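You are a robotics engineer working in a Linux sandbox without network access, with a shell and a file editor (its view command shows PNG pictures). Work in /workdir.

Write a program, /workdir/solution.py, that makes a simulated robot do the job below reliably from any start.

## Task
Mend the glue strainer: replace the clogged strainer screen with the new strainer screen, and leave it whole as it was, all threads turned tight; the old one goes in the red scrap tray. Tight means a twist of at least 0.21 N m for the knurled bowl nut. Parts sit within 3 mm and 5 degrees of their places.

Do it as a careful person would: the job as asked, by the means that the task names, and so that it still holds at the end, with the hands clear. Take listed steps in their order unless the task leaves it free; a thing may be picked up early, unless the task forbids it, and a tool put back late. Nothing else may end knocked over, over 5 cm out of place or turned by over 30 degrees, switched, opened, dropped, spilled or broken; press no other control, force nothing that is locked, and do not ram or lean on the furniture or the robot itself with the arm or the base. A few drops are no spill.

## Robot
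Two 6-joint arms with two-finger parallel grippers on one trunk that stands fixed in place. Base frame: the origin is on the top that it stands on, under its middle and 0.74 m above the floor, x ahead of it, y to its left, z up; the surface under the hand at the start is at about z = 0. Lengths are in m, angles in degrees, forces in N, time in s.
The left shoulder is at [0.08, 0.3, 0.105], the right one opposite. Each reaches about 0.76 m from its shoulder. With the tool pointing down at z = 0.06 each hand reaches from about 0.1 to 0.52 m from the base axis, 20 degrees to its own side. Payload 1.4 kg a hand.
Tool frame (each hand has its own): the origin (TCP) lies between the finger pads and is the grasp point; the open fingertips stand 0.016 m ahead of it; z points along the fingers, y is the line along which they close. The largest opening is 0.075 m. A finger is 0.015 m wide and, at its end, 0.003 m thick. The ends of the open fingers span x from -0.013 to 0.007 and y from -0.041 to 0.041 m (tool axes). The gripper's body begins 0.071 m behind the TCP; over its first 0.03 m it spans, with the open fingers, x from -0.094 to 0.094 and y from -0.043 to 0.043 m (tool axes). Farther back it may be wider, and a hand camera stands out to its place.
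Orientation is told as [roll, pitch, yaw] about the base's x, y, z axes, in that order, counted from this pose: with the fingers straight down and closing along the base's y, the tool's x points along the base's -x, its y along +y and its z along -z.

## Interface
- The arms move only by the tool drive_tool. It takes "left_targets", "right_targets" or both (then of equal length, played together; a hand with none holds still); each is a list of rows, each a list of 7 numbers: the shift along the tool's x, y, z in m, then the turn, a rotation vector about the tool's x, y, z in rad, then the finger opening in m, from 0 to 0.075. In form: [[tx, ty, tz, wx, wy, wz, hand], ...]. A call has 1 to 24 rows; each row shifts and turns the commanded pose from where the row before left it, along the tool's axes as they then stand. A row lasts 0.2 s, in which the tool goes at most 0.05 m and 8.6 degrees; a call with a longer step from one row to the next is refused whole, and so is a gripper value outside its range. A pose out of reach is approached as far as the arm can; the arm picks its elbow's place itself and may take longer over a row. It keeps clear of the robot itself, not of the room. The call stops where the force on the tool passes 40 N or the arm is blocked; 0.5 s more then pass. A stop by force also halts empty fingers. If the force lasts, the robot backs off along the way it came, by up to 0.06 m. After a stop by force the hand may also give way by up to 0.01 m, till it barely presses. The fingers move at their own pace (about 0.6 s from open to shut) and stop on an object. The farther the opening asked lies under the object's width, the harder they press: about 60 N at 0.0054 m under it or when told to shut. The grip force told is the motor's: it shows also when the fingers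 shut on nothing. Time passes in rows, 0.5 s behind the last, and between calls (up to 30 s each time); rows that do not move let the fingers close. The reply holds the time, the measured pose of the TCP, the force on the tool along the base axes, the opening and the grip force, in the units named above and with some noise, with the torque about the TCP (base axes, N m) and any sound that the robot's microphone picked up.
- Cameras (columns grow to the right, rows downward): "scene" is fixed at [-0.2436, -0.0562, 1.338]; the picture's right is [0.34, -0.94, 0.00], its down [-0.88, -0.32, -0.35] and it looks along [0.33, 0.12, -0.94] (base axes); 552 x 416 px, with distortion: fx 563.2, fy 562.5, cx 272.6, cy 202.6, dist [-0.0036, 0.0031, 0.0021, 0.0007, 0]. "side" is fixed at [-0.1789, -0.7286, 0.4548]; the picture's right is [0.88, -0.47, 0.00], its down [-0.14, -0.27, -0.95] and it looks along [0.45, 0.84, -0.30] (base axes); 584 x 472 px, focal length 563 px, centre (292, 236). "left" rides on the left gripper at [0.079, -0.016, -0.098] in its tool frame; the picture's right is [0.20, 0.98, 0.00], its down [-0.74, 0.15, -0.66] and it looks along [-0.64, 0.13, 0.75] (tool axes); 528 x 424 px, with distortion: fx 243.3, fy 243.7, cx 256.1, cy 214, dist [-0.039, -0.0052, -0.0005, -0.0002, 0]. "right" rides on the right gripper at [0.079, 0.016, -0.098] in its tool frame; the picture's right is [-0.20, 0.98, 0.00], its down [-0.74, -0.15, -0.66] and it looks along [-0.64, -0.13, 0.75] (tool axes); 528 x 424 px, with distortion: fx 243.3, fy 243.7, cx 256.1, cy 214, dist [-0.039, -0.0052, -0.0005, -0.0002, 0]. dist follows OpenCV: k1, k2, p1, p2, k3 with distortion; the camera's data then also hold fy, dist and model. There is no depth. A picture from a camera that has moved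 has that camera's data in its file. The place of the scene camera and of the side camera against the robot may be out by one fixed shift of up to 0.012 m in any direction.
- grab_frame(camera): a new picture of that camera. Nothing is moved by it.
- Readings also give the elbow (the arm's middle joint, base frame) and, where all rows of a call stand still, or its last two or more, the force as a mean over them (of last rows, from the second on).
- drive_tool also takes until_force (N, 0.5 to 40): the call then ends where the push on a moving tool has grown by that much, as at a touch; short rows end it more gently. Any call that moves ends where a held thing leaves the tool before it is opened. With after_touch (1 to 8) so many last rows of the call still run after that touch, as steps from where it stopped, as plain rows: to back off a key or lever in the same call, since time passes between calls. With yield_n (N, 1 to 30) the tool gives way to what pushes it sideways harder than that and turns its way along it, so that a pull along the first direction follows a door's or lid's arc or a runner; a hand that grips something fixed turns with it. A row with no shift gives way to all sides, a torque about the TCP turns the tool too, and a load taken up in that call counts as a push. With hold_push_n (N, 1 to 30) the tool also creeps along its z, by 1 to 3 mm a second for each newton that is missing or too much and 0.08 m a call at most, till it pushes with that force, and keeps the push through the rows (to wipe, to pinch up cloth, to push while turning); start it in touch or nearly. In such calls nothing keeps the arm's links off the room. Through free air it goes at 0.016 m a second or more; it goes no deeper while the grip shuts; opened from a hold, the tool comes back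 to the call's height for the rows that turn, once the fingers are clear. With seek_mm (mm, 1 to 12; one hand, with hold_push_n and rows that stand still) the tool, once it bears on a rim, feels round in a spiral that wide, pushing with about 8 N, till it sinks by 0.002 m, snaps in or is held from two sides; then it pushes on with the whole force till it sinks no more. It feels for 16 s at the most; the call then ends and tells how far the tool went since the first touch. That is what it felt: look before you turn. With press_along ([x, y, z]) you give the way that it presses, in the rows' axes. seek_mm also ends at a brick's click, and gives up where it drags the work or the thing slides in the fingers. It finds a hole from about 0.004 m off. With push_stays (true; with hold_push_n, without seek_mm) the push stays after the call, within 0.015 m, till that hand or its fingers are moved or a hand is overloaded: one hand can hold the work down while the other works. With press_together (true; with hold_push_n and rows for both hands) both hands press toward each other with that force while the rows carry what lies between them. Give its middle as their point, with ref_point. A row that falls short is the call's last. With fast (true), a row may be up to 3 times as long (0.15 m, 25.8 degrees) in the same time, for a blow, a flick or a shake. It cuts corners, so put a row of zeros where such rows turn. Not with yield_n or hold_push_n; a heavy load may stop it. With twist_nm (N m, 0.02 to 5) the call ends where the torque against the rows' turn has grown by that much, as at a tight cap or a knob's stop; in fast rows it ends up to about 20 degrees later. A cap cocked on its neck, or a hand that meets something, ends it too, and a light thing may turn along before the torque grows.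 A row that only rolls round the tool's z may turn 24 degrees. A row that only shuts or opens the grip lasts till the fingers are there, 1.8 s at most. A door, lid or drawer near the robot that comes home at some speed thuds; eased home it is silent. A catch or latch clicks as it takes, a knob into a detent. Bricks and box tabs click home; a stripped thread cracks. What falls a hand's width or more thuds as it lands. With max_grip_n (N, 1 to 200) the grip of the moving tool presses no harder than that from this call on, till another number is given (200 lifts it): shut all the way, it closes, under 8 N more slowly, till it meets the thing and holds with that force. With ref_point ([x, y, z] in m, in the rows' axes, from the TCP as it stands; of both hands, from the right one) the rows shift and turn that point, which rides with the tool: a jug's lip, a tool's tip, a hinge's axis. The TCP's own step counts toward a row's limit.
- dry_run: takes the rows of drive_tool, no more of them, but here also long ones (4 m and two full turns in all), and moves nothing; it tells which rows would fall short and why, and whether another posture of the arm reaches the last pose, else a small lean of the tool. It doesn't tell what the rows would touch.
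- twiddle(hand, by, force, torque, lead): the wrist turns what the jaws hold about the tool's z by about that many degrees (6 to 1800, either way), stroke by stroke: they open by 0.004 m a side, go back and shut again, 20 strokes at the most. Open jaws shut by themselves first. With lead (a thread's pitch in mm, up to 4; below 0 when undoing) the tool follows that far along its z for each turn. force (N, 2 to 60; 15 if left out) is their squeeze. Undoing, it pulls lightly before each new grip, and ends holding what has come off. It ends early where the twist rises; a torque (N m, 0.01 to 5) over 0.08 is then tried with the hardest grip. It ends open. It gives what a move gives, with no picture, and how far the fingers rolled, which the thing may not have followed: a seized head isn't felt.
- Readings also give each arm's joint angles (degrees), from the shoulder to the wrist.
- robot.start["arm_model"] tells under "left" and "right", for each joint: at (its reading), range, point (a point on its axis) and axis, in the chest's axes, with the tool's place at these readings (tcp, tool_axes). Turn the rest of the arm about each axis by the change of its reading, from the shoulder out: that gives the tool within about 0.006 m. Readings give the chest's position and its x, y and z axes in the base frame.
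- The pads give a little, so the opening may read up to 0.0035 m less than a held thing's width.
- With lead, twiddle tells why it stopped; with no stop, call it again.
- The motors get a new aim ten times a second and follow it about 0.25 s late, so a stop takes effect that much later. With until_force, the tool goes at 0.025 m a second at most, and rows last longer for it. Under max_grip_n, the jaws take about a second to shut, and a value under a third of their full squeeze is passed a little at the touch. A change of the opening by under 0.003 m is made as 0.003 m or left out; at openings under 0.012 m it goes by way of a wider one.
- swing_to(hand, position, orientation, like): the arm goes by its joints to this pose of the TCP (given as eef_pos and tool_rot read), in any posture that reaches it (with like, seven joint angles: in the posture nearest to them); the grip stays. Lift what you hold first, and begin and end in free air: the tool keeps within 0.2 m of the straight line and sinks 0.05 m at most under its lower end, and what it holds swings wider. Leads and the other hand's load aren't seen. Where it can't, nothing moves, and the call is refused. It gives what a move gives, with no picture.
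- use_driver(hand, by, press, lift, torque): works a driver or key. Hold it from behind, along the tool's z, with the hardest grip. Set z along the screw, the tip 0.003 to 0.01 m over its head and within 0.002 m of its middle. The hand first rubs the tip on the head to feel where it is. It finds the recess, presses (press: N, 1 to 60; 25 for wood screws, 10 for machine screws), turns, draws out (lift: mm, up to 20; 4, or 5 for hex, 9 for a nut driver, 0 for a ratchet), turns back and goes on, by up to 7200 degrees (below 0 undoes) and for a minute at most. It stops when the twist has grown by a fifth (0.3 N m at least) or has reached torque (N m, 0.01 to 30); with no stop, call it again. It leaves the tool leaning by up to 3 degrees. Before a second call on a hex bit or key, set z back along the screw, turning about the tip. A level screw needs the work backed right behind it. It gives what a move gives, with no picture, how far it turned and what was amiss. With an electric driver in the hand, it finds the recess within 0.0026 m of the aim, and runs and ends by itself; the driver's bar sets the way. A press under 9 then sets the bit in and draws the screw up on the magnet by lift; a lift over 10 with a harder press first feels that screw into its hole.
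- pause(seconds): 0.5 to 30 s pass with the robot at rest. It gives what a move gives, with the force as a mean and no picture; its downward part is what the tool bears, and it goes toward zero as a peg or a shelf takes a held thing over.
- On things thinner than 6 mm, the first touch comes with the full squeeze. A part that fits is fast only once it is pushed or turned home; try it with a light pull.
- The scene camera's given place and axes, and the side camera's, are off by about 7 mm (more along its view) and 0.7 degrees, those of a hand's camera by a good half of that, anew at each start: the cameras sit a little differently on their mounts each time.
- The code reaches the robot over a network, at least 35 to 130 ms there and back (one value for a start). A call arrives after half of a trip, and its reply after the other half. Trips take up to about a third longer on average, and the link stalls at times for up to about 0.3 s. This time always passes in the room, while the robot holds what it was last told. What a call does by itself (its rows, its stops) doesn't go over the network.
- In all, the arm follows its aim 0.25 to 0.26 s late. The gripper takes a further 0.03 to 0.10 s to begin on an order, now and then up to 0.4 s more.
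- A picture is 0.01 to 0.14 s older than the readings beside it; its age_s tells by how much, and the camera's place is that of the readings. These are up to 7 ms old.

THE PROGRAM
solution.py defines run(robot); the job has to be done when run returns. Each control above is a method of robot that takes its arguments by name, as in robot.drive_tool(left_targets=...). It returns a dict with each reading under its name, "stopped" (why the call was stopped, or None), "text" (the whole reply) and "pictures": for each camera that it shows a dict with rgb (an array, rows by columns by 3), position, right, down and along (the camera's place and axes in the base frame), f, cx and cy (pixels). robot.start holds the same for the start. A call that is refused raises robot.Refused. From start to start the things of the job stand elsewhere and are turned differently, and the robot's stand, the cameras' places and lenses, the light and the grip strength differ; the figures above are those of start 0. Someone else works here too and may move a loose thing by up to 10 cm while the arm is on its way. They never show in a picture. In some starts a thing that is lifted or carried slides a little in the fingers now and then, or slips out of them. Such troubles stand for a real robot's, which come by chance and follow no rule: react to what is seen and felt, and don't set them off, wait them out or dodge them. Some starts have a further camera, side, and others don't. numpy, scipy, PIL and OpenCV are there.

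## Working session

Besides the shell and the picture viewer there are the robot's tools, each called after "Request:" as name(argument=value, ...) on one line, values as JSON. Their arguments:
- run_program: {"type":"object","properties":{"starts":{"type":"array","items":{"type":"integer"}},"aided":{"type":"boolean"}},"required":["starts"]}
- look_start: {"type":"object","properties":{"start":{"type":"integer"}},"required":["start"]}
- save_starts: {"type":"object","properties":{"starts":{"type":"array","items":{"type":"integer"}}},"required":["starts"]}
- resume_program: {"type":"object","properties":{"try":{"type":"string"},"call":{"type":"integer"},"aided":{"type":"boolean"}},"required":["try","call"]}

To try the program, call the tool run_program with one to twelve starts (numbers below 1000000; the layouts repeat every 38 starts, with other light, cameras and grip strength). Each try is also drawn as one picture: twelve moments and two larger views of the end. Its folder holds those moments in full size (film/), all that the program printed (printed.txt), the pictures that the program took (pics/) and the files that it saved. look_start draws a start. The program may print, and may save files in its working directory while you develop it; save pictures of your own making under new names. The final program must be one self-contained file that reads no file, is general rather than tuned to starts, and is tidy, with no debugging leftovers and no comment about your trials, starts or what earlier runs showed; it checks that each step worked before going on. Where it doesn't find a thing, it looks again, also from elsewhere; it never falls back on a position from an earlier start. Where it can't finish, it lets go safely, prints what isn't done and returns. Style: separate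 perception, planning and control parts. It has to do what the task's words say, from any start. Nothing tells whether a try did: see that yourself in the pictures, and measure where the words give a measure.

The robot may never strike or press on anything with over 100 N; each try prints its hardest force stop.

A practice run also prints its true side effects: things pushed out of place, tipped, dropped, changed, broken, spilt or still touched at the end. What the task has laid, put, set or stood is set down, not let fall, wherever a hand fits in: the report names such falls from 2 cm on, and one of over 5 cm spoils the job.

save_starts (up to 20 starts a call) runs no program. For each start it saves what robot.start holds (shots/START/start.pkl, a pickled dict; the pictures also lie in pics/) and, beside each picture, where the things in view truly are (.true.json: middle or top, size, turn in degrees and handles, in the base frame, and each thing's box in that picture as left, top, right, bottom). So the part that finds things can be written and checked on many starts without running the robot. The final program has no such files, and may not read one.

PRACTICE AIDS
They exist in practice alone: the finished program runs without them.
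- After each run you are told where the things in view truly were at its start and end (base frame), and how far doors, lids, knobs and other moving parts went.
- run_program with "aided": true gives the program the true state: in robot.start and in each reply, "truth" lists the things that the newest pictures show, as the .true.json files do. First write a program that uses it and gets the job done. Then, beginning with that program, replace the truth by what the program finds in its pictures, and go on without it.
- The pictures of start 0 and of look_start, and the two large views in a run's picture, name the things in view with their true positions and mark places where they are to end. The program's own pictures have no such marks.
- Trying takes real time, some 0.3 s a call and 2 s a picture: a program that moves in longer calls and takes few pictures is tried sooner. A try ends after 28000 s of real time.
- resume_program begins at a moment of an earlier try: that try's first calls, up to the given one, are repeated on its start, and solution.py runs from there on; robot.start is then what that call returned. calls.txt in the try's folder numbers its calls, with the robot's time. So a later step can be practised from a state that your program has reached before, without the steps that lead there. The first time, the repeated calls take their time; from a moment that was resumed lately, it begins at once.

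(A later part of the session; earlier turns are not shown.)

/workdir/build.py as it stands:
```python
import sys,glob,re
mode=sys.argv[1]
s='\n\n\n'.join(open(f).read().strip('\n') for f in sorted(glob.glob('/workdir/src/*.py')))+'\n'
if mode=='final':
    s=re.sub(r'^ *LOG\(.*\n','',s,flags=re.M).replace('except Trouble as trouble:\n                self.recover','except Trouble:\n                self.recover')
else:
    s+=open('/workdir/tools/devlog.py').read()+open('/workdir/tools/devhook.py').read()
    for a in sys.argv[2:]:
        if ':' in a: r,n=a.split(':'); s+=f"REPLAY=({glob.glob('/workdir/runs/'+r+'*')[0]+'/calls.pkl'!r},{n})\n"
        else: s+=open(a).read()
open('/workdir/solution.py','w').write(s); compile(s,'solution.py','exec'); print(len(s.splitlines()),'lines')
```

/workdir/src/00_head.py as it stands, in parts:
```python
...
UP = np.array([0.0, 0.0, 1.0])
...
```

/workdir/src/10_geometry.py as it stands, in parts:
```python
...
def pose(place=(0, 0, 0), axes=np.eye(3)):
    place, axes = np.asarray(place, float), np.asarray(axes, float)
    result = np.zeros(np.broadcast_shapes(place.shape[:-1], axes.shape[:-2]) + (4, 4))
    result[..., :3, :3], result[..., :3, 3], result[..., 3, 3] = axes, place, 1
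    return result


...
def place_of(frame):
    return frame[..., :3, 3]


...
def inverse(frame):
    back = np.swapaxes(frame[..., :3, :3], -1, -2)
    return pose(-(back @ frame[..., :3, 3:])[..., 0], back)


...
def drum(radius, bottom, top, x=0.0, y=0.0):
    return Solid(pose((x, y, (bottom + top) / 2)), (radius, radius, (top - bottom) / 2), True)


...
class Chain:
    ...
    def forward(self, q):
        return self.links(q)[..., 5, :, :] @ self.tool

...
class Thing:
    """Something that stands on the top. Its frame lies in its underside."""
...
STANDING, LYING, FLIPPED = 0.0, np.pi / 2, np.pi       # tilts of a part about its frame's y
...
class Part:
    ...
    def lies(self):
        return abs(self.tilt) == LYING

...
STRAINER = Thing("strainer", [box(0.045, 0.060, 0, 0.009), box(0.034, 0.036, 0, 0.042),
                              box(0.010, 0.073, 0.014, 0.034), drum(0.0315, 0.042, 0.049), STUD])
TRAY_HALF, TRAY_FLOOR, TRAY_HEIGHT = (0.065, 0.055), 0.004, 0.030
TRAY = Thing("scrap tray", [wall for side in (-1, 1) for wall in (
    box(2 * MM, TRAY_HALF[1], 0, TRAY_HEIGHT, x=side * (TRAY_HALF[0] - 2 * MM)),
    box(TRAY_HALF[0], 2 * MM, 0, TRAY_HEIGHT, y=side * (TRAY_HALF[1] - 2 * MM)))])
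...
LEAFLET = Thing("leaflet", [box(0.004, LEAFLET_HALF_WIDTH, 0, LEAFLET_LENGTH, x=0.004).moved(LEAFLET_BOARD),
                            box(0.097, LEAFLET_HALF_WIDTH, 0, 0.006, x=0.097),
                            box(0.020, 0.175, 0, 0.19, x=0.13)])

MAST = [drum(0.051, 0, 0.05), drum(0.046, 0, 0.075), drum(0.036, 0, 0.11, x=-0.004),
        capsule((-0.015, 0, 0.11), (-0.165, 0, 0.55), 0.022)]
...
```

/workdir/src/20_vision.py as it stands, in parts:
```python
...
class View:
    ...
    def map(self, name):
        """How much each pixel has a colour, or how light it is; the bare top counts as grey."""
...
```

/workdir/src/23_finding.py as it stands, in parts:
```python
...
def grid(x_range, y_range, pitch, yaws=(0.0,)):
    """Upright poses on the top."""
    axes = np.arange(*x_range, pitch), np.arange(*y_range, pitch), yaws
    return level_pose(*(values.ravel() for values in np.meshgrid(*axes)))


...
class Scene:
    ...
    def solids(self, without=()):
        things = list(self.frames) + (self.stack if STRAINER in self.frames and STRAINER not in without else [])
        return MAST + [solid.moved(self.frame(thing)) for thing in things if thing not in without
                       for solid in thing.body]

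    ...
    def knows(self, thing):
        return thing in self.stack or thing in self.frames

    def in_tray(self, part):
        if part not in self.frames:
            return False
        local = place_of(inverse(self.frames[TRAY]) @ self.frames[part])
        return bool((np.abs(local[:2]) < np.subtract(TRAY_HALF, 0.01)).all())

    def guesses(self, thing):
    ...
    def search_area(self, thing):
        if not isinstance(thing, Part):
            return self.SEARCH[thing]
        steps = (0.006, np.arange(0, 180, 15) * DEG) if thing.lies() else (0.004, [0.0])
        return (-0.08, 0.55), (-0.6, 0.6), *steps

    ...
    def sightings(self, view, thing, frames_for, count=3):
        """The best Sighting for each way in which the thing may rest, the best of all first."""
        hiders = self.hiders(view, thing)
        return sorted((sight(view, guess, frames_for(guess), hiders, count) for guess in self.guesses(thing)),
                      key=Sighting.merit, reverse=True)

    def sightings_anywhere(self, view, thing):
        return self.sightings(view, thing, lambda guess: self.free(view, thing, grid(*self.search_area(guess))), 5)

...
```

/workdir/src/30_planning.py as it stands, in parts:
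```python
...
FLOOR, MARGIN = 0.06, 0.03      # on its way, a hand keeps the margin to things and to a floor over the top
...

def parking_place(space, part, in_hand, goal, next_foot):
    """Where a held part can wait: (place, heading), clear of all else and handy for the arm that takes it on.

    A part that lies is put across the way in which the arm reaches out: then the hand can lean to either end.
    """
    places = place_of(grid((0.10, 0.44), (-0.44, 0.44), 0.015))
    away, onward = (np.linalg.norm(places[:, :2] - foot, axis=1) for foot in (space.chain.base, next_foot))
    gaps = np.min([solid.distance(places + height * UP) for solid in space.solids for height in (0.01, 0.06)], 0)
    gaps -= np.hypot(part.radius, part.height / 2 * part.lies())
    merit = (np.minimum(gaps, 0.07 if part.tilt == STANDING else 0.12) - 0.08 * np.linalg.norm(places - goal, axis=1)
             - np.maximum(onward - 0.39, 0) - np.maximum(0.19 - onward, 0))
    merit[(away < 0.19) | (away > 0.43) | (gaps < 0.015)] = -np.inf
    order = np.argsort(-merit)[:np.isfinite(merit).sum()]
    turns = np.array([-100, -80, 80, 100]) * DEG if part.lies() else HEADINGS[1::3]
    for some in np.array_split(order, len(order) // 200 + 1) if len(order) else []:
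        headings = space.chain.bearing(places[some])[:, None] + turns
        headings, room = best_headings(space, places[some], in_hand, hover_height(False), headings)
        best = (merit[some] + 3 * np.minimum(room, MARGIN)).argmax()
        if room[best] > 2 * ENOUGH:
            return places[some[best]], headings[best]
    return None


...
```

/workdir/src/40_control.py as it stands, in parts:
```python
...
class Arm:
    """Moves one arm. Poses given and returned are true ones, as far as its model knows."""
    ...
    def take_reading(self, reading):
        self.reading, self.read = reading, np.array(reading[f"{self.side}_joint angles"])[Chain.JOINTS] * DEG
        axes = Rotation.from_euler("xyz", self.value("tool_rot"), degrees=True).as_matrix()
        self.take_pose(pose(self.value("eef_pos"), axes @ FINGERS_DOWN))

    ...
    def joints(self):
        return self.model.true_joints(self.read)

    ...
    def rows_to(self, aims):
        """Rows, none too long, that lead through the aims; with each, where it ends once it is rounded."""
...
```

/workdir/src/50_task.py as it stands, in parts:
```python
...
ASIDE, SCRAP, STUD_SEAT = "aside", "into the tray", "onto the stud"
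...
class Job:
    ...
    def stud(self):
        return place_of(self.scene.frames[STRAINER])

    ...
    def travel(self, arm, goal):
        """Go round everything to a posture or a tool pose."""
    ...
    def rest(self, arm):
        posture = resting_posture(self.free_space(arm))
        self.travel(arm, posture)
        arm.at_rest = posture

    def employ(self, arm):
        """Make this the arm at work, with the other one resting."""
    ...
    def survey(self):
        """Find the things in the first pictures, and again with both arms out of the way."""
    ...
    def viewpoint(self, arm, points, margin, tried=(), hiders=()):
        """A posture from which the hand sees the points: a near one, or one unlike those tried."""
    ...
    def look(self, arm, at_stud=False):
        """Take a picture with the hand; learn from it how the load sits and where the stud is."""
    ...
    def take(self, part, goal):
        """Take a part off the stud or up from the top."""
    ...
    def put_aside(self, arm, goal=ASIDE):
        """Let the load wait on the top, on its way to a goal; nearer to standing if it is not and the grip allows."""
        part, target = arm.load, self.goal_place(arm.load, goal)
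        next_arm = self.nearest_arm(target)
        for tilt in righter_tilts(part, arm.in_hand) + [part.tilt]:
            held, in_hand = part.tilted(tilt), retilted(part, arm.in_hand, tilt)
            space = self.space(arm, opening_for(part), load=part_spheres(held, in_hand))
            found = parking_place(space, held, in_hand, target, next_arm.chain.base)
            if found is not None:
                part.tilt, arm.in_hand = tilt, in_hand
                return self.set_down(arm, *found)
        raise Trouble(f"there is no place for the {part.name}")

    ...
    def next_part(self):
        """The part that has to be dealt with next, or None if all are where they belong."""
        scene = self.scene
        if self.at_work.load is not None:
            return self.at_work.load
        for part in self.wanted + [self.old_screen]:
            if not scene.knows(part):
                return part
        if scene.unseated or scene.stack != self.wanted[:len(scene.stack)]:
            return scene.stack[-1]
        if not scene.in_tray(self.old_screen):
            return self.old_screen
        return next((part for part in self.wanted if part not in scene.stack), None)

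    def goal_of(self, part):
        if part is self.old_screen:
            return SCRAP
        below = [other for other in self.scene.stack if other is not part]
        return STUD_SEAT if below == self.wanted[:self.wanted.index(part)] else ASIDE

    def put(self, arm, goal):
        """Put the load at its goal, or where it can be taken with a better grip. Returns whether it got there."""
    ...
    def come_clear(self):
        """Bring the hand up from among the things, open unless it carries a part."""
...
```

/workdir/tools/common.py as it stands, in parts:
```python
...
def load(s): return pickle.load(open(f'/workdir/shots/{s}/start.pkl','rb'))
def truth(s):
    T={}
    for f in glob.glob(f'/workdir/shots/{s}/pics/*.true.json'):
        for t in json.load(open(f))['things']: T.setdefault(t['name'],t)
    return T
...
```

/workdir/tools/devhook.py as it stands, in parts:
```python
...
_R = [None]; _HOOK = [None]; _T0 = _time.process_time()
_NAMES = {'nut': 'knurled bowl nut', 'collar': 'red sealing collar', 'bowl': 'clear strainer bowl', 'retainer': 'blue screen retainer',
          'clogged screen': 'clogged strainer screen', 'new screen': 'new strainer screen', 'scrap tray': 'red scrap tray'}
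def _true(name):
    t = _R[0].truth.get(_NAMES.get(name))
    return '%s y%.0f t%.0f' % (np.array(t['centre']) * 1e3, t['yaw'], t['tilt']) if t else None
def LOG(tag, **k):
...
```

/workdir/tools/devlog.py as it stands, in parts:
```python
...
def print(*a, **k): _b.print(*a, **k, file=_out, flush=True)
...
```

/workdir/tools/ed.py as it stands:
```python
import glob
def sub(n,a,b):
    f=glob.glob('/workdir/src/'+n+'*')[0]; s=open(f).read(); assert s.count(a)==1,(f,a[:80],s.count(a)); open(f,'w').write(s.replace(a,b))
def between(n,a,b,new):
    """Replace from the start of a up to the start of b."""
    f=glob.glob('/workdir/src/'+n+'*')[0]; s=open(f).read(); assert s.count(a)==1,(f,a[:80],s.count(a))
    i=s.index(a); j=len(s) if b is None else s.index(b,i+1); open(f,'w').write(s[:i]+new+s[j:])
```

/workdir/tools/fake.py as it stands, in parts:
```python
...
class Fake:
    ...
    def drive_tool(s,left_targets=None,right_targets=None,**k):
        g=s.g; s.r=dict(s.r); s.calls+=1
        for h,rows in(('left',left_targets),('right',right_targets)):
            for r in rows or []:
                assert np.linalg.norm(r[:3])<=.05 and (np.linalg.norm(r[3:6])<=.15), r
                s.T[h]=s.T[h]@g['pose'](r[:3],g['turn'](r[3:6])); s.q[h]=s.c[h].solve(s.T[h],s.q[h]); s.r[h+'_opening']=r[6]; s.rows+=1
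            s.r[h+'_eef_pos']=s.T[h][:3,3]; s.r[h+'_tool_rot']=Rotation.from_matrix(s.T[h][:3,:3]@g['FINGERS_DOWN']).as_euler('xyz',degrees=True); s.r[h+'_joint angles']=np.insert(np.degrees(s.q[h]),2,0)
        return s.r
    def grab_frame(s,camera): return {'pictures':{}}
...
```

View /workdir/view/m.png

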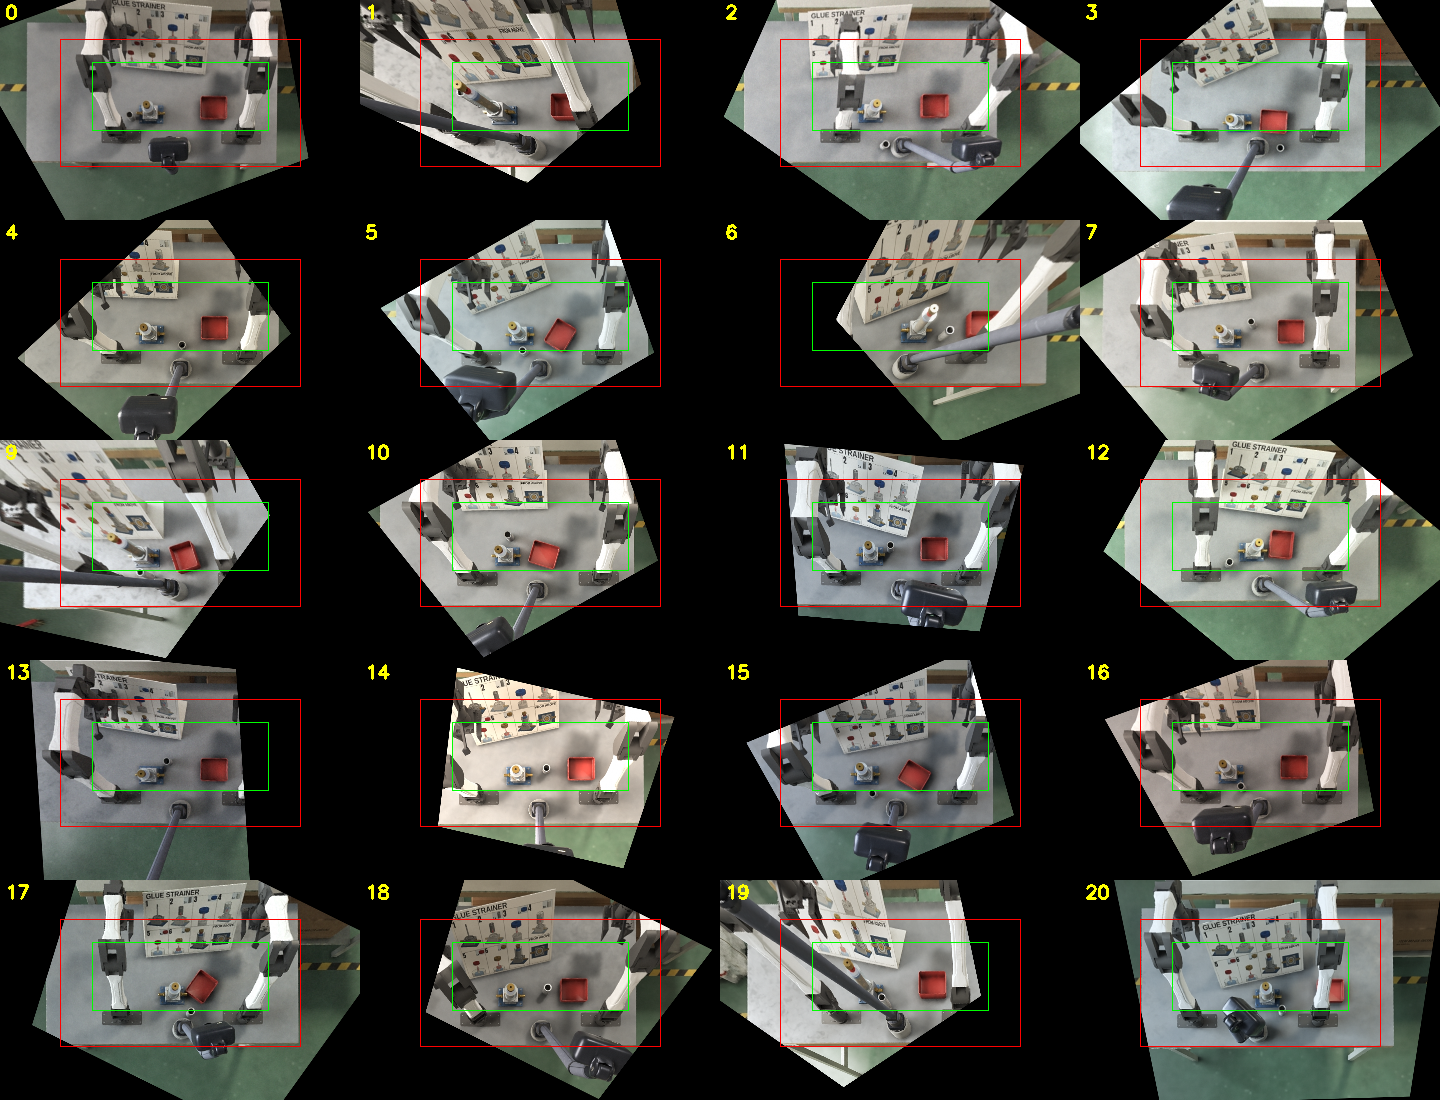

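View /workdir/view/m2.png

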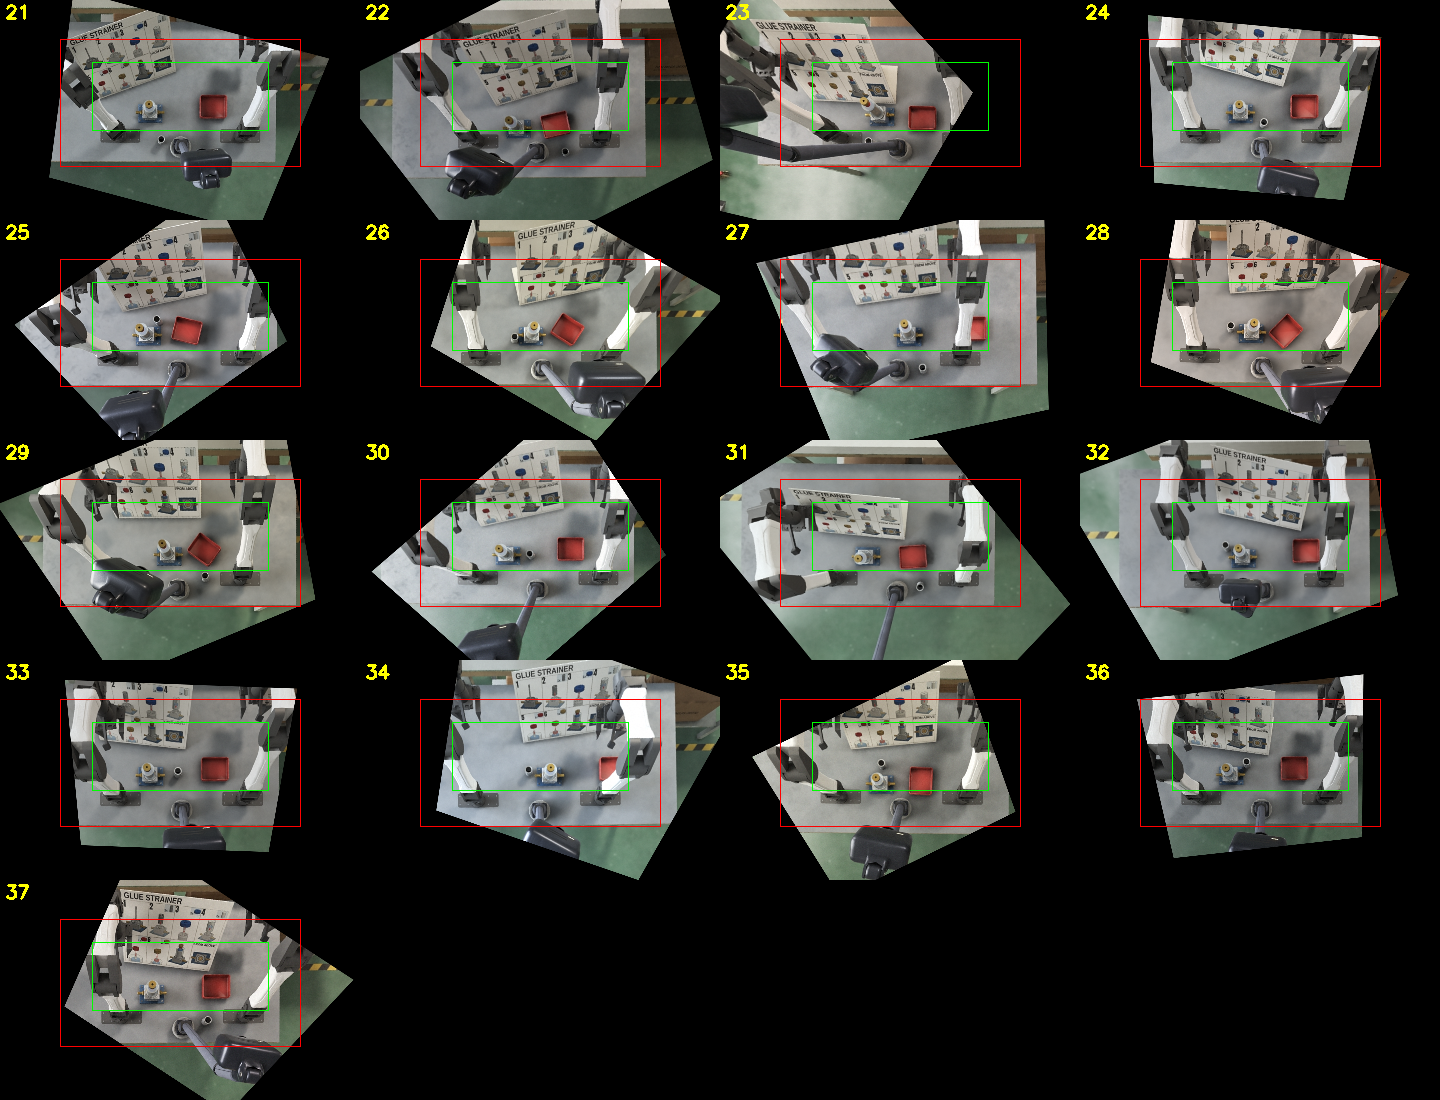

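```bash
cd /workdir && cp -r src old/src_018 && cat > /tmp/e.py <<'E'
import sys; sys.path.insert(0,'/workdir/tools')
from ed import *
sub('10','''MAST = [drum(''','''BENCH = np.array([(-0.23, 0.42), (-0.62, 0.62)])    # how far the top reaches from the strainer, in x and y

MAST = [drum(''')
sub('23','''    def in_tray(self, part):
        if part not in self.frames:
            return False
        local = place_of(inverse(self.frames[TRAY]) @ self.frames[part])
        return bool((np.abs(local[:2]) < np.subtract(TRAY_HALF, 0.01)).all())
''','''    def bench(self, border=0.0):
        """The range of x and of y in which the top lies."""
        return place_of(self.frames[STRAINER])[:2, None] + BENCH + [border, -border]

    def over_tray(self, frames):
        local = place_of(inverse(self.frames[TRAY]) @ frames)
        return (np.abs(local[..., :2]) < TRAY_HALF).all(-1)

    def in_tray(self, part):
        return part in self.frames and TRAY in self.frames and bool(self.over_tray(self.frames[part]))

    def bare_places(self):
        """Places well inside the top's edges and outside the tray."""
        frames = grid(*self.bench(0.1), 0.015)
        return place_of(frames[~self.over_tray(frames)])
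''')
sub('23','''        return (-0.08, 0.55), (-0.6, 0.6), *steps''','''        return *self.bench(), *steps''')
sub('23','''        return self.sightings(view, thing, lambda guess''','''        return self.sightings(view, thing, lambda guess''')
sub('30','''def parking_place(space, part, in_hand, goal, next_foot):
    """Where a held part can wait: (place, heading), clear of all else and handy for the arm that takes it on.
''','''def parking_place(space, places, part, in_hand, goal, next_foot):
    """Where a held part can wait: (place, heading), clear of all else and handy for the arm that takes it on.
''')
sub('30','''    places = place_of(grid((0.10, 0.44), (-0.44, 0.44), 0.015))
''','')
sub('30','''(away > 0.43) | (gaps < 0.015)]''','''(away > 0.43) | (gaps < 0.015) | (places[:, 0] < 0.1)]''')
sub('50','''found = parking_place(space, held, in_hand''','''found = parking_place(space, self.scene.bare_places(), held, in_hand''')
sub('50','''        if not scene.in_tray(self.old_screen):
            return self.old_screen
        return next(''','''        if not scene.in_tray(self.old_screen) and self.goal_of(self.old_screen) is SCRAP:
            return self.old_screen
        return next(''')
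sub('50','''        if part is self.old_screen:
            return SCRAP
''','''        if part is self.old_screen:
            return ASIDE if any(map(self.scene.in_tray, self.wanted)) else SCRAP
''')
E
python /tmp/e.py && cat > tools/x_drop.py <<'E'

# ---- dev: let parts go on purpose, to see how they come to rest
import zlib as _z
_rng = np.random.default_rng(_z.crc32(repr(_time.time()).encode()))
_D = {'left': None, 'chance': 1.0, 'count': 0, 'most': 99}
_send = Arm.send
def _dropping(self, aims, **options):
    job = _D.get('job')
    if self.load is None or self.load in job.scene.stack or options or job.scene.knows(self.load):
        if self.load is None: _D['left'] = None
        return _send(self, aims, **options)
    if _D['left'] is None:
        _D['left'] = (_rng.uniform(0.03, 0.12) if _rng.random() < 0.6 else _rng.uniform(0.12, 0.3)) if _rng.random() < _D['chance'] and _D['count'] < _D['most'] else 1e9
    aims = np.array(aims); path = np.cumsum(np.linalg.norm(np.diff(np.vstack([place_of(self.aim)[None], place_of(aims)]), axis=0), axis=1))
    if path[-1] < _D['left']:
        _D['left'] -= path[-1]; return _send(self, aims, **options)
    i = int(np.argmax(path >= _D['left'])); _D['left'] = 1e9; _D['count'] += 1
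    rows, ends = zip(*self.rows_to(aims[:i + 3])); rows = [list(r) for r in rows]
    for r in rows[max(len(rows) - 3, 0):]: r[6] = round(min(2 * self.load.radius + 0.008, 0.075), 4)
    for k in range(0, len(rows), 24): self.take_reading(self.robot.drive_tool(**{f"{self.side}_targets": rows[k:k + 24]}))
    self.aim = self.chain.forward(self.read); self.lead = np.zeros(6)
    _send(self, [self.aim] * 3)
    return 'INJECTED: the held thing left the tool'
Arm.send = _dropping
_init = Job.__init__
def _init2(self, robot): _init(self, robot); _D['job'] = self
Job.__init__ = _init2
E
cat > tools/x_census.py <<'E'

def _census(self):
    self.survey(); r = _R[0]
    for part in self.scene.stack[::-1] + [self.scene.new_screen]:
        try:
            self.take(part, ASIDE); self.put(self.at_work, ASIDE); print('KEPT', part.name); continue
        except Trouble as t:
            LOG('TROUBLE', what=str(t))
        with suppress(Trouble): self.come_clear()
        if self.scene.knows(part) or self.at_work.load is not None: return
        name = _NAMES[part.name]; arm = self.arms[0]; r.truth.pop(name, None)
        with suppress(Trouble):
            self.employ(arm); tried = []
            for _ in range(2):
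                self.travel(arm, self.viewpoint(arm, self.stud() + np.outer([0.0, 0.15], UP), MARGIN, tried)); tried.append(arm.joints())
                view = self.look(arm, at_stud=True); print('LOOK', r.n, part.name)
            self.rest(arm)
        for cam in self.cameras.fixed_names: r.grab_frame(camera=cam); print('LOOK', r.n, part.name)
        t = r.truth.get(name); print('REST', part.name, _true(part.name), 'from stud', t and (np.array(t['centre']) - self.stud()) * 1e3)
        if t is None: continue
        c = np.array(t['centre'])
        if c[2] > -0.05:
            with suppress(Trouble):
                tried = []
                for _ in range(2):
                    self.travel(arm, self.viewpoint(arm, c[None], MARGIN, tried, hiders=self.scene.solids())); tried.append(arm.joints())
                    self.look(arm); print('LOOK', r.n, part.name)
        if np.linalg.norm((c - self.stud())[:2]) < 0.04 and c[2] > 0.045:
            if t['tilt'] > 5 or c[2] - part.height / 2 > part.seat + 0.004 or np.linalg.norm((c - self.stud())[:2]) > 0.01: return
            self.scene.stack.append(part); self.scene.fallen.discard(part); _D['chance'] = 0
            self.take(part, ASIDE); self.put(self.at_work, ASIDE); _D['chance'] = 1
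        elif c[2] > -0.05:
            part.tilt = LYING if 45 < t['tilt'] < 135 else STANDING; self.scene.frames[Thing(part.name, [drum(max(part.radius, part.height / 2), 0, c[2] + 0.02)])] = pose([*c[:2], 0])
Job.work = _census
Job.loose_things = lambda self: [t for t in self.scene.frames if t in (TRAY, LEAFLET) or isinstance(t, Part)]
E
python build.py dev tools/x_drop.py tools/x_census.py
```

```text
2512 lines
```

Request:
run_program(starts=[2,3,4,5,6,12,14,24,25,26,28,30], aided=true)

```text
start 2: the program ran to its end; ended at 454 s after 257 calls; force stops 0; side effects: strainer bowl on the floor; strainer screen old was dropped, not set down; picture: runs/019_start2/film.png
truly, at the start (base frame, m): new strainer screen middle [0.007, 0.088, 0.031], turned -155.0 degrees; blue screen retainer middle [0.17, 0.15, 0.11], turned -90.0 degrees; clear strainer bowl middle [0.17, 0.15, 0.083], turned -90.0 degrees; red sealing collar middle [0.17, 0.15, 0.128], turned -90.0 degrees; knurled bowl nut middle [0.17, 0.15, 0.142], turned -90.0 degrees; clogged strainer screen middle [0.17, 0.15, 0.073], turned -90.0 degrees; red scrap tray inside top [0.2, -0.16, 0.004], turned -90.0 degrees; leaflet middle [0.454, 0.24, 0.133], turned -86.0 degrees; red scrap tray middle [0.2, -0.16, 0.015], turned -90.0 degrees
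truly, at the end (base frame, m): 
Done: the strainer has its new screen and is tight; the old screen is in the tray. | troubles 6

start 3: the program ran to its end; ended at 479 s after 280 calls; force stops 0; side effects: none; picture: runs/019_start3/film.png
truly, at the start (base frame, m): new strainer screen middle [-0.002, -0.11, 0.031], turned -89.0 degrees; blue screen retainer middle [0.12, 0.1, 0.11], turned -90.0 degrees; clear strainer bowl middle [0.12, 0.1, 0.083], turned -90.0 degrees; red sealing collar middle [0.12, 0.1, 0.128], turned -90.0 degrees; knurled bowl nut middle [0.12, 0.1, 0.142], turned -90.0 degrees; clogged strainer screen middle [0.12, 0.1, 0.073], turned -90.0 degrees; red scrap tray inside top [0.126, -0.075, 0.004], turned -94.0 degrees; leaflet middle [0.469, 0.133, 0.133], turned -67.0 degrees; red scrap tray middle [0.126, -0.075, 0.015], turned -94.0 degrees; ink cartridge middle [0.72, -0.05, 0.098], turned -90.0 degrees; ink cartridge middle [0.72, 0.0, 0.098], turned -90.0 degrees
truly, at the end (base frame, m): new strainer screen middle [-0.077, -0.168, 0.031], turned -90.0 degrees; blue screen retainer middle [0.242, 0.081, 0.006], turned -67.0 degrees; clear strainer bowl middle [0.273, -0.223, 0.028], turned -158.0 degrees; red sealing collar middle [0.215, -0.003, 0.005], turned 7.0 degrees; knurled bowl nut middle [0.089, -0.08, 0.013], turned -159.0 degrees; clogged strainer screen middle [0.244, 0.196, 0.031], turned -37.0 degrees; red scrap tray inside top [0.121, -0.077, 0.004], turned -95.0 degrees; red scrap tray middle [0.121, -0.077, 0.015], turned -95.0 degrees
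Done: the strainer has its new screen and is tight; the old screen is in the tray. | troubles 6

start 4: the program ran to its end; ended at 514 s after 288 calls; force stops 0; side effects: strainer screen old was dropped, not set down; picture: runs/019_start4/film.png
truly, at the start (base frame, m): new strainer screen middle [0.111, -0.007, 0.031], turned -109.0 degrees; blue screen retainer middle [0.17, 0.15, 0.11], turned -90.0 degrees; clear strainer bowl middle [0.17, 0.15, 0.083], turned -90.0 degrees; red sealing collar middle [0.17, 0.15, 0.128], turned -90.0 degrees; knurled bowl nut middle [0.17, 0.15, 0.142], turned -90.0 degrees; clogged strainer screen middle [0.17, 0.15, 0.073], turned -90.0 degrees; red scrap tray inside top [0.2, -0.16, 0.004], turned -90.0 degrees; leaflet middle [0.448, 0.229, 0.133], turned -92.0 degrees; red scrap tray middle [0.2, -0.16, 0.015], turned -90.0 degrees
truly, at the end (base frame, m): new strainer screen middle [0.182, 0.021, 0.018], turned -107.0 degrees; blue screen retainer middle [0.257, 0.242, 0.006], turned -140.0 degrees; clear strainer bowl middle [0.318, 0.007, 0.028], turned -20.0 degrees; red sealing collar middle [0.276, 0.273, 0.005], turned -104.0 degrees; knurled bowl nut middle [0.282, -0.065, 0.009], turned 131.0 degrees; clogged strainer screen middle [0.314, 0.347, 0.031], turned -35.0 degrees; red scrap tray inside top [0.2, -0.16, 0.004], turned -90.0 degrees; red scrap tray middle [0.2, -0.16, 0.015], turned -90.0 degrees; leaflet middle [0.451, 0.229, 0.133], turned -91.0 degrees
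Done: the strainer has its new screen and is tight; the old screen is in the tray. | troubles 6

start 5: the program ran to its end; ended at 249 s after 109 calls; force stops 0; side effects: none; picture: runs/019_start5/film.png
truly, at the start (base frame, m): new strainer screen middle [0.086, 0.079, 0.031], turned 58.0 degrees; blue screen retainer middle [0.17, 0.1, 0.11], turned -90.0 degrees; clear strainer bowl middle [0.17, 0.1, 0.083], turned -90.0 degrees; red sealing collar middle [0.17, 0.1, 0.128], turned -90.0 degrees; knurled bowl nut middle [0.17, 0.1, 0.142], turned -90.0 degrees; clogged strainer screen middle [0.17, 0.1, 0.073], turned -90.0 degrees; red scrap tray inside top [0.167, -0.095, 0.004], turned 148.0 degrees; leaflet middle [0.442, 0.181, 0.133], turned -69.0 degrees; red scrap tray middle [0.167, -0.095, 0.015], turned 148.0 degrees; ink cartridge middle [0.77, -0.05, 0.098], turned -90.0 degrees
truly, at the end (base frame, m): new strainer screen middle [0.086, 0.079, 0.031], turned 58.0 degrees; blue screen retainer middle [0.17, 0.1, 0.11], turned -90.0 degrees; clear strainer bowl middle [0.17, 0.1, 0.083], turned -90.0 degrees; red sealing collar middle [0.17, 0.1, 0.129], turned -90.0 degrees; knurled bowl nut middle [0.17, 0.1, 0.149], turned -76.0 degrees; clogged strainer screen middle [0.17, 0.1, 0.073], turned -90.0 degrees; red scrap tray inside top [0.167, -0.095, 0.004], turned 148.0 degrees; leaflet middle [0.442, 0.181, 0.133], turned -69.0 degrees; red scrap tray middle [0.167, -0.095, 0.015], turned 148.0 degrees
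Done: the strainer has its new screen and is tight; the old screen is in the tray. | troubles 1

start 6: the program ran to its end; ended at 341 s after 176 calls; force stops 0; side effects: none; picture: runs/019_start6/film.png
truly, at the start (base frame, m): new strainer screen middle [0.145, -0.178, 0.031], turned -113.0 degrees; blue screen retainer middle [0.17, -0.05, 0.11], turned -90.0 degrees; clear strainer bowl middle [0.17, -0.05, 0.083], turned -90.0 degrees; red sealing collar middle [0.17, -0.05, 0.128], turned -90.0 degrees; knurled bowl nut middle [0.17, -0.05, 0.142], turned -90.0 degrees; clogged strainer screen middle [0.17, -0.05, 0.073], turned -90.0 degrees; red scrap tray inside top [0.2, -0.36, 0.004], turned -90.0 degrees; red scrap tray middle [0.2, -0.36, 0.015], turned -90.0 degrees; leaflet middle [0.38, 0.024, 0.133], turned -69.0 degrees; ink cartridge middle [0.77, -0.2, 0.098], turned -90.0 degrees; ink cartridge middle [0.77, -0.15, 0.098], turned -90.0 degrees
truly, at the end (base frame, m): new strainer screen middle [0.145, -0.178, 0.031], turned -113.0 degrees; blue screen retainer middle [0.17, -0.049, 0.11], turned -90.0 degrees; clear strainer bowl middle [0.172, -0.045, 0.105], turned -89.0 degrees; red sealing collar middle [0.264, -0.153, 0.005], turned -121.0 degrees; knurled bowl nut middle [0.425, -0.236, 0.009], turned -124.0 degrees; clogged strainer screen middle [0.17, -0.051, 0.073], turned -90.0 degrees; red scrap tray inside top [0.2, -0.36, 0.004], turned -90.0 degrees; red scrap tray middle [0.2, -0.36, 0.015], turned -90.0 degrees
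Done: the strainer has its new screen and is tight; the old screen is in the tray. | troubles 3

start 12: the program ran to its end; ended at 490 s after 291 calls; force stops 0; side effects: none; picture: runs/019_start12/film.png
truly, at the start (base frame, m): new strainer screen middle [0.107, 0.167, 0.031], turned -104.0 degrees; blue screen retainer middle [0.17, 0.05, 0.11], turned -90.0 degrees; clear strainer bowl middle [0.17, 0.05, 0.083], turned -90.0 degrees; red sealing collar middle [0.17, 0.05, 0.128], turned -90.0 degrees; knurled bowl nut middle [0.17, 0.05, 0.142], turned -90.0 degrees; clogged strainer screen middle [0.17, 0.05, 0.073], turned -90.0 degrees; red scrap tray inside top [0.2, -0.091, 0.004], turned -6.0 degrees; leaflet middle [0.456, -0.008, 0.133], turned -98.0 degrees; red scrap tray middle [0.2, -0.091, 0.015], turned -6.0 degrees; ink cartridge middle [0.77, -0.1, 0.098], turned -90.0 degrees; ink cartridge middle [0.77, -0.05, 0.098], turned -90.0 degrees
truly, at the end (base frame, m): 
Done: the strainer has its new screen and is tight; the old screen is in the tray. | troubles 6

start 14: the program ran to its end; ended at 490 s after 288 calls; force stops 0; side effects: none; picture: runs/019_start14/film.png
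truly, at the start (base frame, m): new strainer screen middle [0.196, -0.037, 0.031], turned -2.0 degrees; blue screen retainer middle [0.17, 0.1, 0.11], turned -90.0 degrees; clear strainer bowl middle [0.17, 0.1, 0.083], turned -90.0 degrees; red sealing collar middle [0.17, 0.1, 0.128], turned -90.0 degrees; knurled bowl nut middle [0.17, 0.1, 0.142], turned -90.0 degrees; clogged strainer screen middle [0.17, 0.1, 0.073], turned -90.0 degrees; red scrap tray inside top [0.2, -0.21, 0.004], turned -90.0 degrees; leaflet middle [0.46, 0.122, 0.133], turned -78.0 degrees; red scrap tray middle [0.2, -0.21, 0.015], turned -90.0 degrees; ink cartridge middle [0.77, -0.05, 0.098], turned -90.0 degrees
truly, at the end (base frame, m): 
Done: the strainer has its new screen and is tight; the old screen is in the tray. | troubles 6

start 24: the program ran to its end; ended at 510 s after 289 calls; force stops 0; side effects: strainer screen old was dropped, not set down; picture: runs/019_start24/film.png
truly, at the start (base frame, m): new strainer screen middle [0.116, -0.011, 0.031], turned -160.0 degrees; blue screen retainer middle [0.17, 0.1, 0.11], turned -90.0 degrees; clear strainer bowl middle [0.17, 0.1, 0.083], turned -90.0 degrees; red sealing collar middle [0.17, 0.1, 0.128], turned -90.0 degrees; knurled bowl nut middle [0.17, 0.1, 0.142], turned -90.0 degrees; clogged strainer screen middle [0.17, 0.1, 0.073], turned -90.0 degrees; red scrap tray inside top [0.2, -0.21, 0.004], turned -90.0 degrees; leaflet middle [0.451, 0.068, 0.133], turned -105.0 degrees; red scrap tray middle [0.2, -0.21, 0.015], turned -90.0 degrees; ink cartridge middle [0.77, -0.05, 0.098], turned -90.0 degrees
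truly, at the end (base frame, m): new strainer screen middle [0.169, -0.001, 0.018], turned 42.0 degrees; blue screen retainer middle [0.233, -0.047, 0.006], turned -123.0 degrees; clear strainer bowl middle [0.307, 0.206, 0.028], turned -24.0 degrees; red sealing collar middle [0.342, 0.166, 0.005], turned 33.0 degrees; knurled bowl nut middle [0.348, 0.112, 0.009], turned 40.0 degrees; clogged strainer screen middle [0.257, -0.021, 0.017], turned -123.0 degrees; red scrap tray inside top [0.2, -0.21, 0.004], turned -90.0 degrees; red scrap tray middle [0.2, -0.21, 0.015], turned -90.0 degrees; leaflet middle [0.453, 0.068, 0.133], turned -105.0 degrees
Done: the strainer has its new screen and is tight; the old screen is in the tray. | troubles 6

start 25: the program ran to its end; ended at 512 s after 295 calls; force stops 0; side effects: strainer screen old was dropped, not set down; picture: runs/019_start25/film.png
truly, at the start (base frame, m): new strainer screen middle [0.235, 0.096, 0.031], turned 87.0 degrees; blue screen retainer middle [0.17, 0.15, 0.11], turned -90.0 degrees; clear strainer bowl middle [0.17, 0.15, 0.083], turned -90.0 degrees; red sealing collar middle [0.17, 0.15, 0.128], turned -90.0 degrees; knurled bowl nut middle [0.17, 0.15, 0.142], turned -90.0 degrees; clogged strainer screen middle [0.17, 0.15, 0.073], turned -90.0 degrees; red scrap tray inside top [0.191, -0.04, 0.004], turned -104.0 degrees; leaflet middle [0.425, 0.089, 0.133], turned -78.0 degrees; red scrap tray middle [0.191, -0.04, 0.015], turned -104.0 degrees
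truly, at the end (base frame, m): 
Done: the strainer has its new screen and is tight; the old screen is in the tray. | troubles 6

start 26: the program ran to its end; ended at 337 s after 175 calls; force stops 0; side effects: none; picture: runs/019_start26/film.png
truly, at the start (base frame, m): new strainer screen middle [0.151, 0.132, 0.031], turned -47.0 degrees; blue screen retainer middle [0.17, 0.05, 0.11], turned -90.0 degrees; clear strainer bowl middle [0.17, 0.05, 0.083], turned -90.0 degrees; red sealing collar middle [0.17, 0.05, 0.128], turned -90.0 degrees; knurled bowl nut middle [0.17, 0.05, 0.142], turned -90.0 degrees; clogged strainer screen middle [0.17, 0.05, 0.073], turned -90.0 degrees; red scrap tray inside top [0.197, -0.127, 0.004], turned 57.0 degrees; leaflet middle [0.462, -0.08, 0.133], turned -78.0 degrees; red scrap tray middle [0.197, -0.127, 0.015], turned 57.0 degrees; ink cartridge middle [0.77, -0.1, 0.098], turned -90.0 degrees; ink cartridge middle [0.77, -0.05, 0.098], turned -90.0 degrees
truly, at the end (base frame, m): new strainer screen middle [0.151, 0.132, 0.031], turned -47.0 degrees; blue screen retainer middle [0.17, 0.05, 0.11], turned -94.0 degrees; clear strainer bowl middle [0.167, 0.046, 0.106], turned -104.0 degrees; red sealing collar middle [0.274, 0.081, 0.013], turned -37.0 degrees; knurled bowl nut middle [0.3, -0.021, 0.016], turned 44.0 degrees; clogged strainer screen middle [0.171, 0.05, 0.073], turned -90.0 degrees; red scrap tray inside top [0.197, -0.127, 0.004], turned 57.0 degrees; red scrap tray middle [0.197, -0.127, 0.015], turned 57.0 degrees
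Done: the strainer has its new screen and is tight; the old screen is in the tray. | troubles 3

start 28: the program ran to its end; ended at 332 s after 169 calls; force stops 0; side effects: none; picture: runs/019_start28/film.png
truly, at the start (base frame, m): new strainer screen middle [0.188, 0.149, 0.031], turned 156.0 degrees; blue screen retainer middle [0.17, 0.05, 0.11], turned -90.0 degrees; clear strainer bowl middle [0.17, 0.05, 0.083], turned -90.0 degrees; red sealing collar middle [0.17, 0.05, 0.128], turned -90.0 degrees; knurled bowl nut middle [0.17, 0.05, 0.142], turned -90.0 degrees; clogged strainer screen middle [0.17, 0.05, 0.073], turned -90.0 degrees; red scrap tray inside top [0.178, -0.116, 0.004], turned -44.0 degrees; leaflet middle [0.477, -0.044, 0.133], turned -85.0 degrees; red scrap tray middle [0.178, -0.116, 0.015], turned -44.0 degrees; ink cartridge middle [0.77, -0.05, 0.098], turned -90.0 degrees
truly, at the end (base frame, m): new strainer screen middle [0.188, 0.149, 0.031], turned 156.0 degrees; blue screen retainer middle [0.17, 0.05, 0.11], turned -91.0 degrees; clear strainer bowl middle [0.171, 0.053, 0.089], turned -93.0 degrees; red sealing collar middle [0.262, 0.034, 0.005], turned -88.0 degrees; knurled bowl nut middle [0.308, -0.153, 0.009], turned -82.0 degrees; clogged strainer screen middle [0.17, 0.051, 0.073], turned -92.0 degrees; red scrap tray inside top [0.178, -0.116, 0.004], turned -44.0 degrees; red scrap tray middle [0.178, -0.116, 0.015], turned -44.0 degrees
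Done: the strainer has its new screen and is tight; the old screen is in the tray. | troubles 3

start 30: the program ran to its end; ended at 473 s after 286 calls; force stops 0; side effects: strainer disc on the floor; picture: runs/019_start30/film.png
truly, at the start (base frame, m): new strainer screen middle [0.168, 0.033, 0.031], turned 148.0 degrees; blue screen retainer middle [0.17, 0.15, 0.11], turned -90.0 degrees; clear strainer bowl middle [0.17, 0.15, 0.083], turned -90.0 degrees; red sealing collar middle [0.17, 0.15, 0.128], turned -90.0 degrees; knurled bowl nut middle [0.17, 0.15, 0.142], turned -90.0 degrees; clogged strainer screen middle [0.17, 0.15, 0.073], turned -90.0 degrees; red scrap tray inside top [0.2, -0.16, 0.004], turned -90.0 degrees; leaflet middle [0.453, 0.099, 0.133], turned -77.0 degrees; red scrap tray middle [0.2, -0.16, 0.015], turned -90.0 degrees
truly, at the end (base frame, m): 
Done: the strainer has its new screen and is tight; the old screen is in the tray. | troubles 6
```

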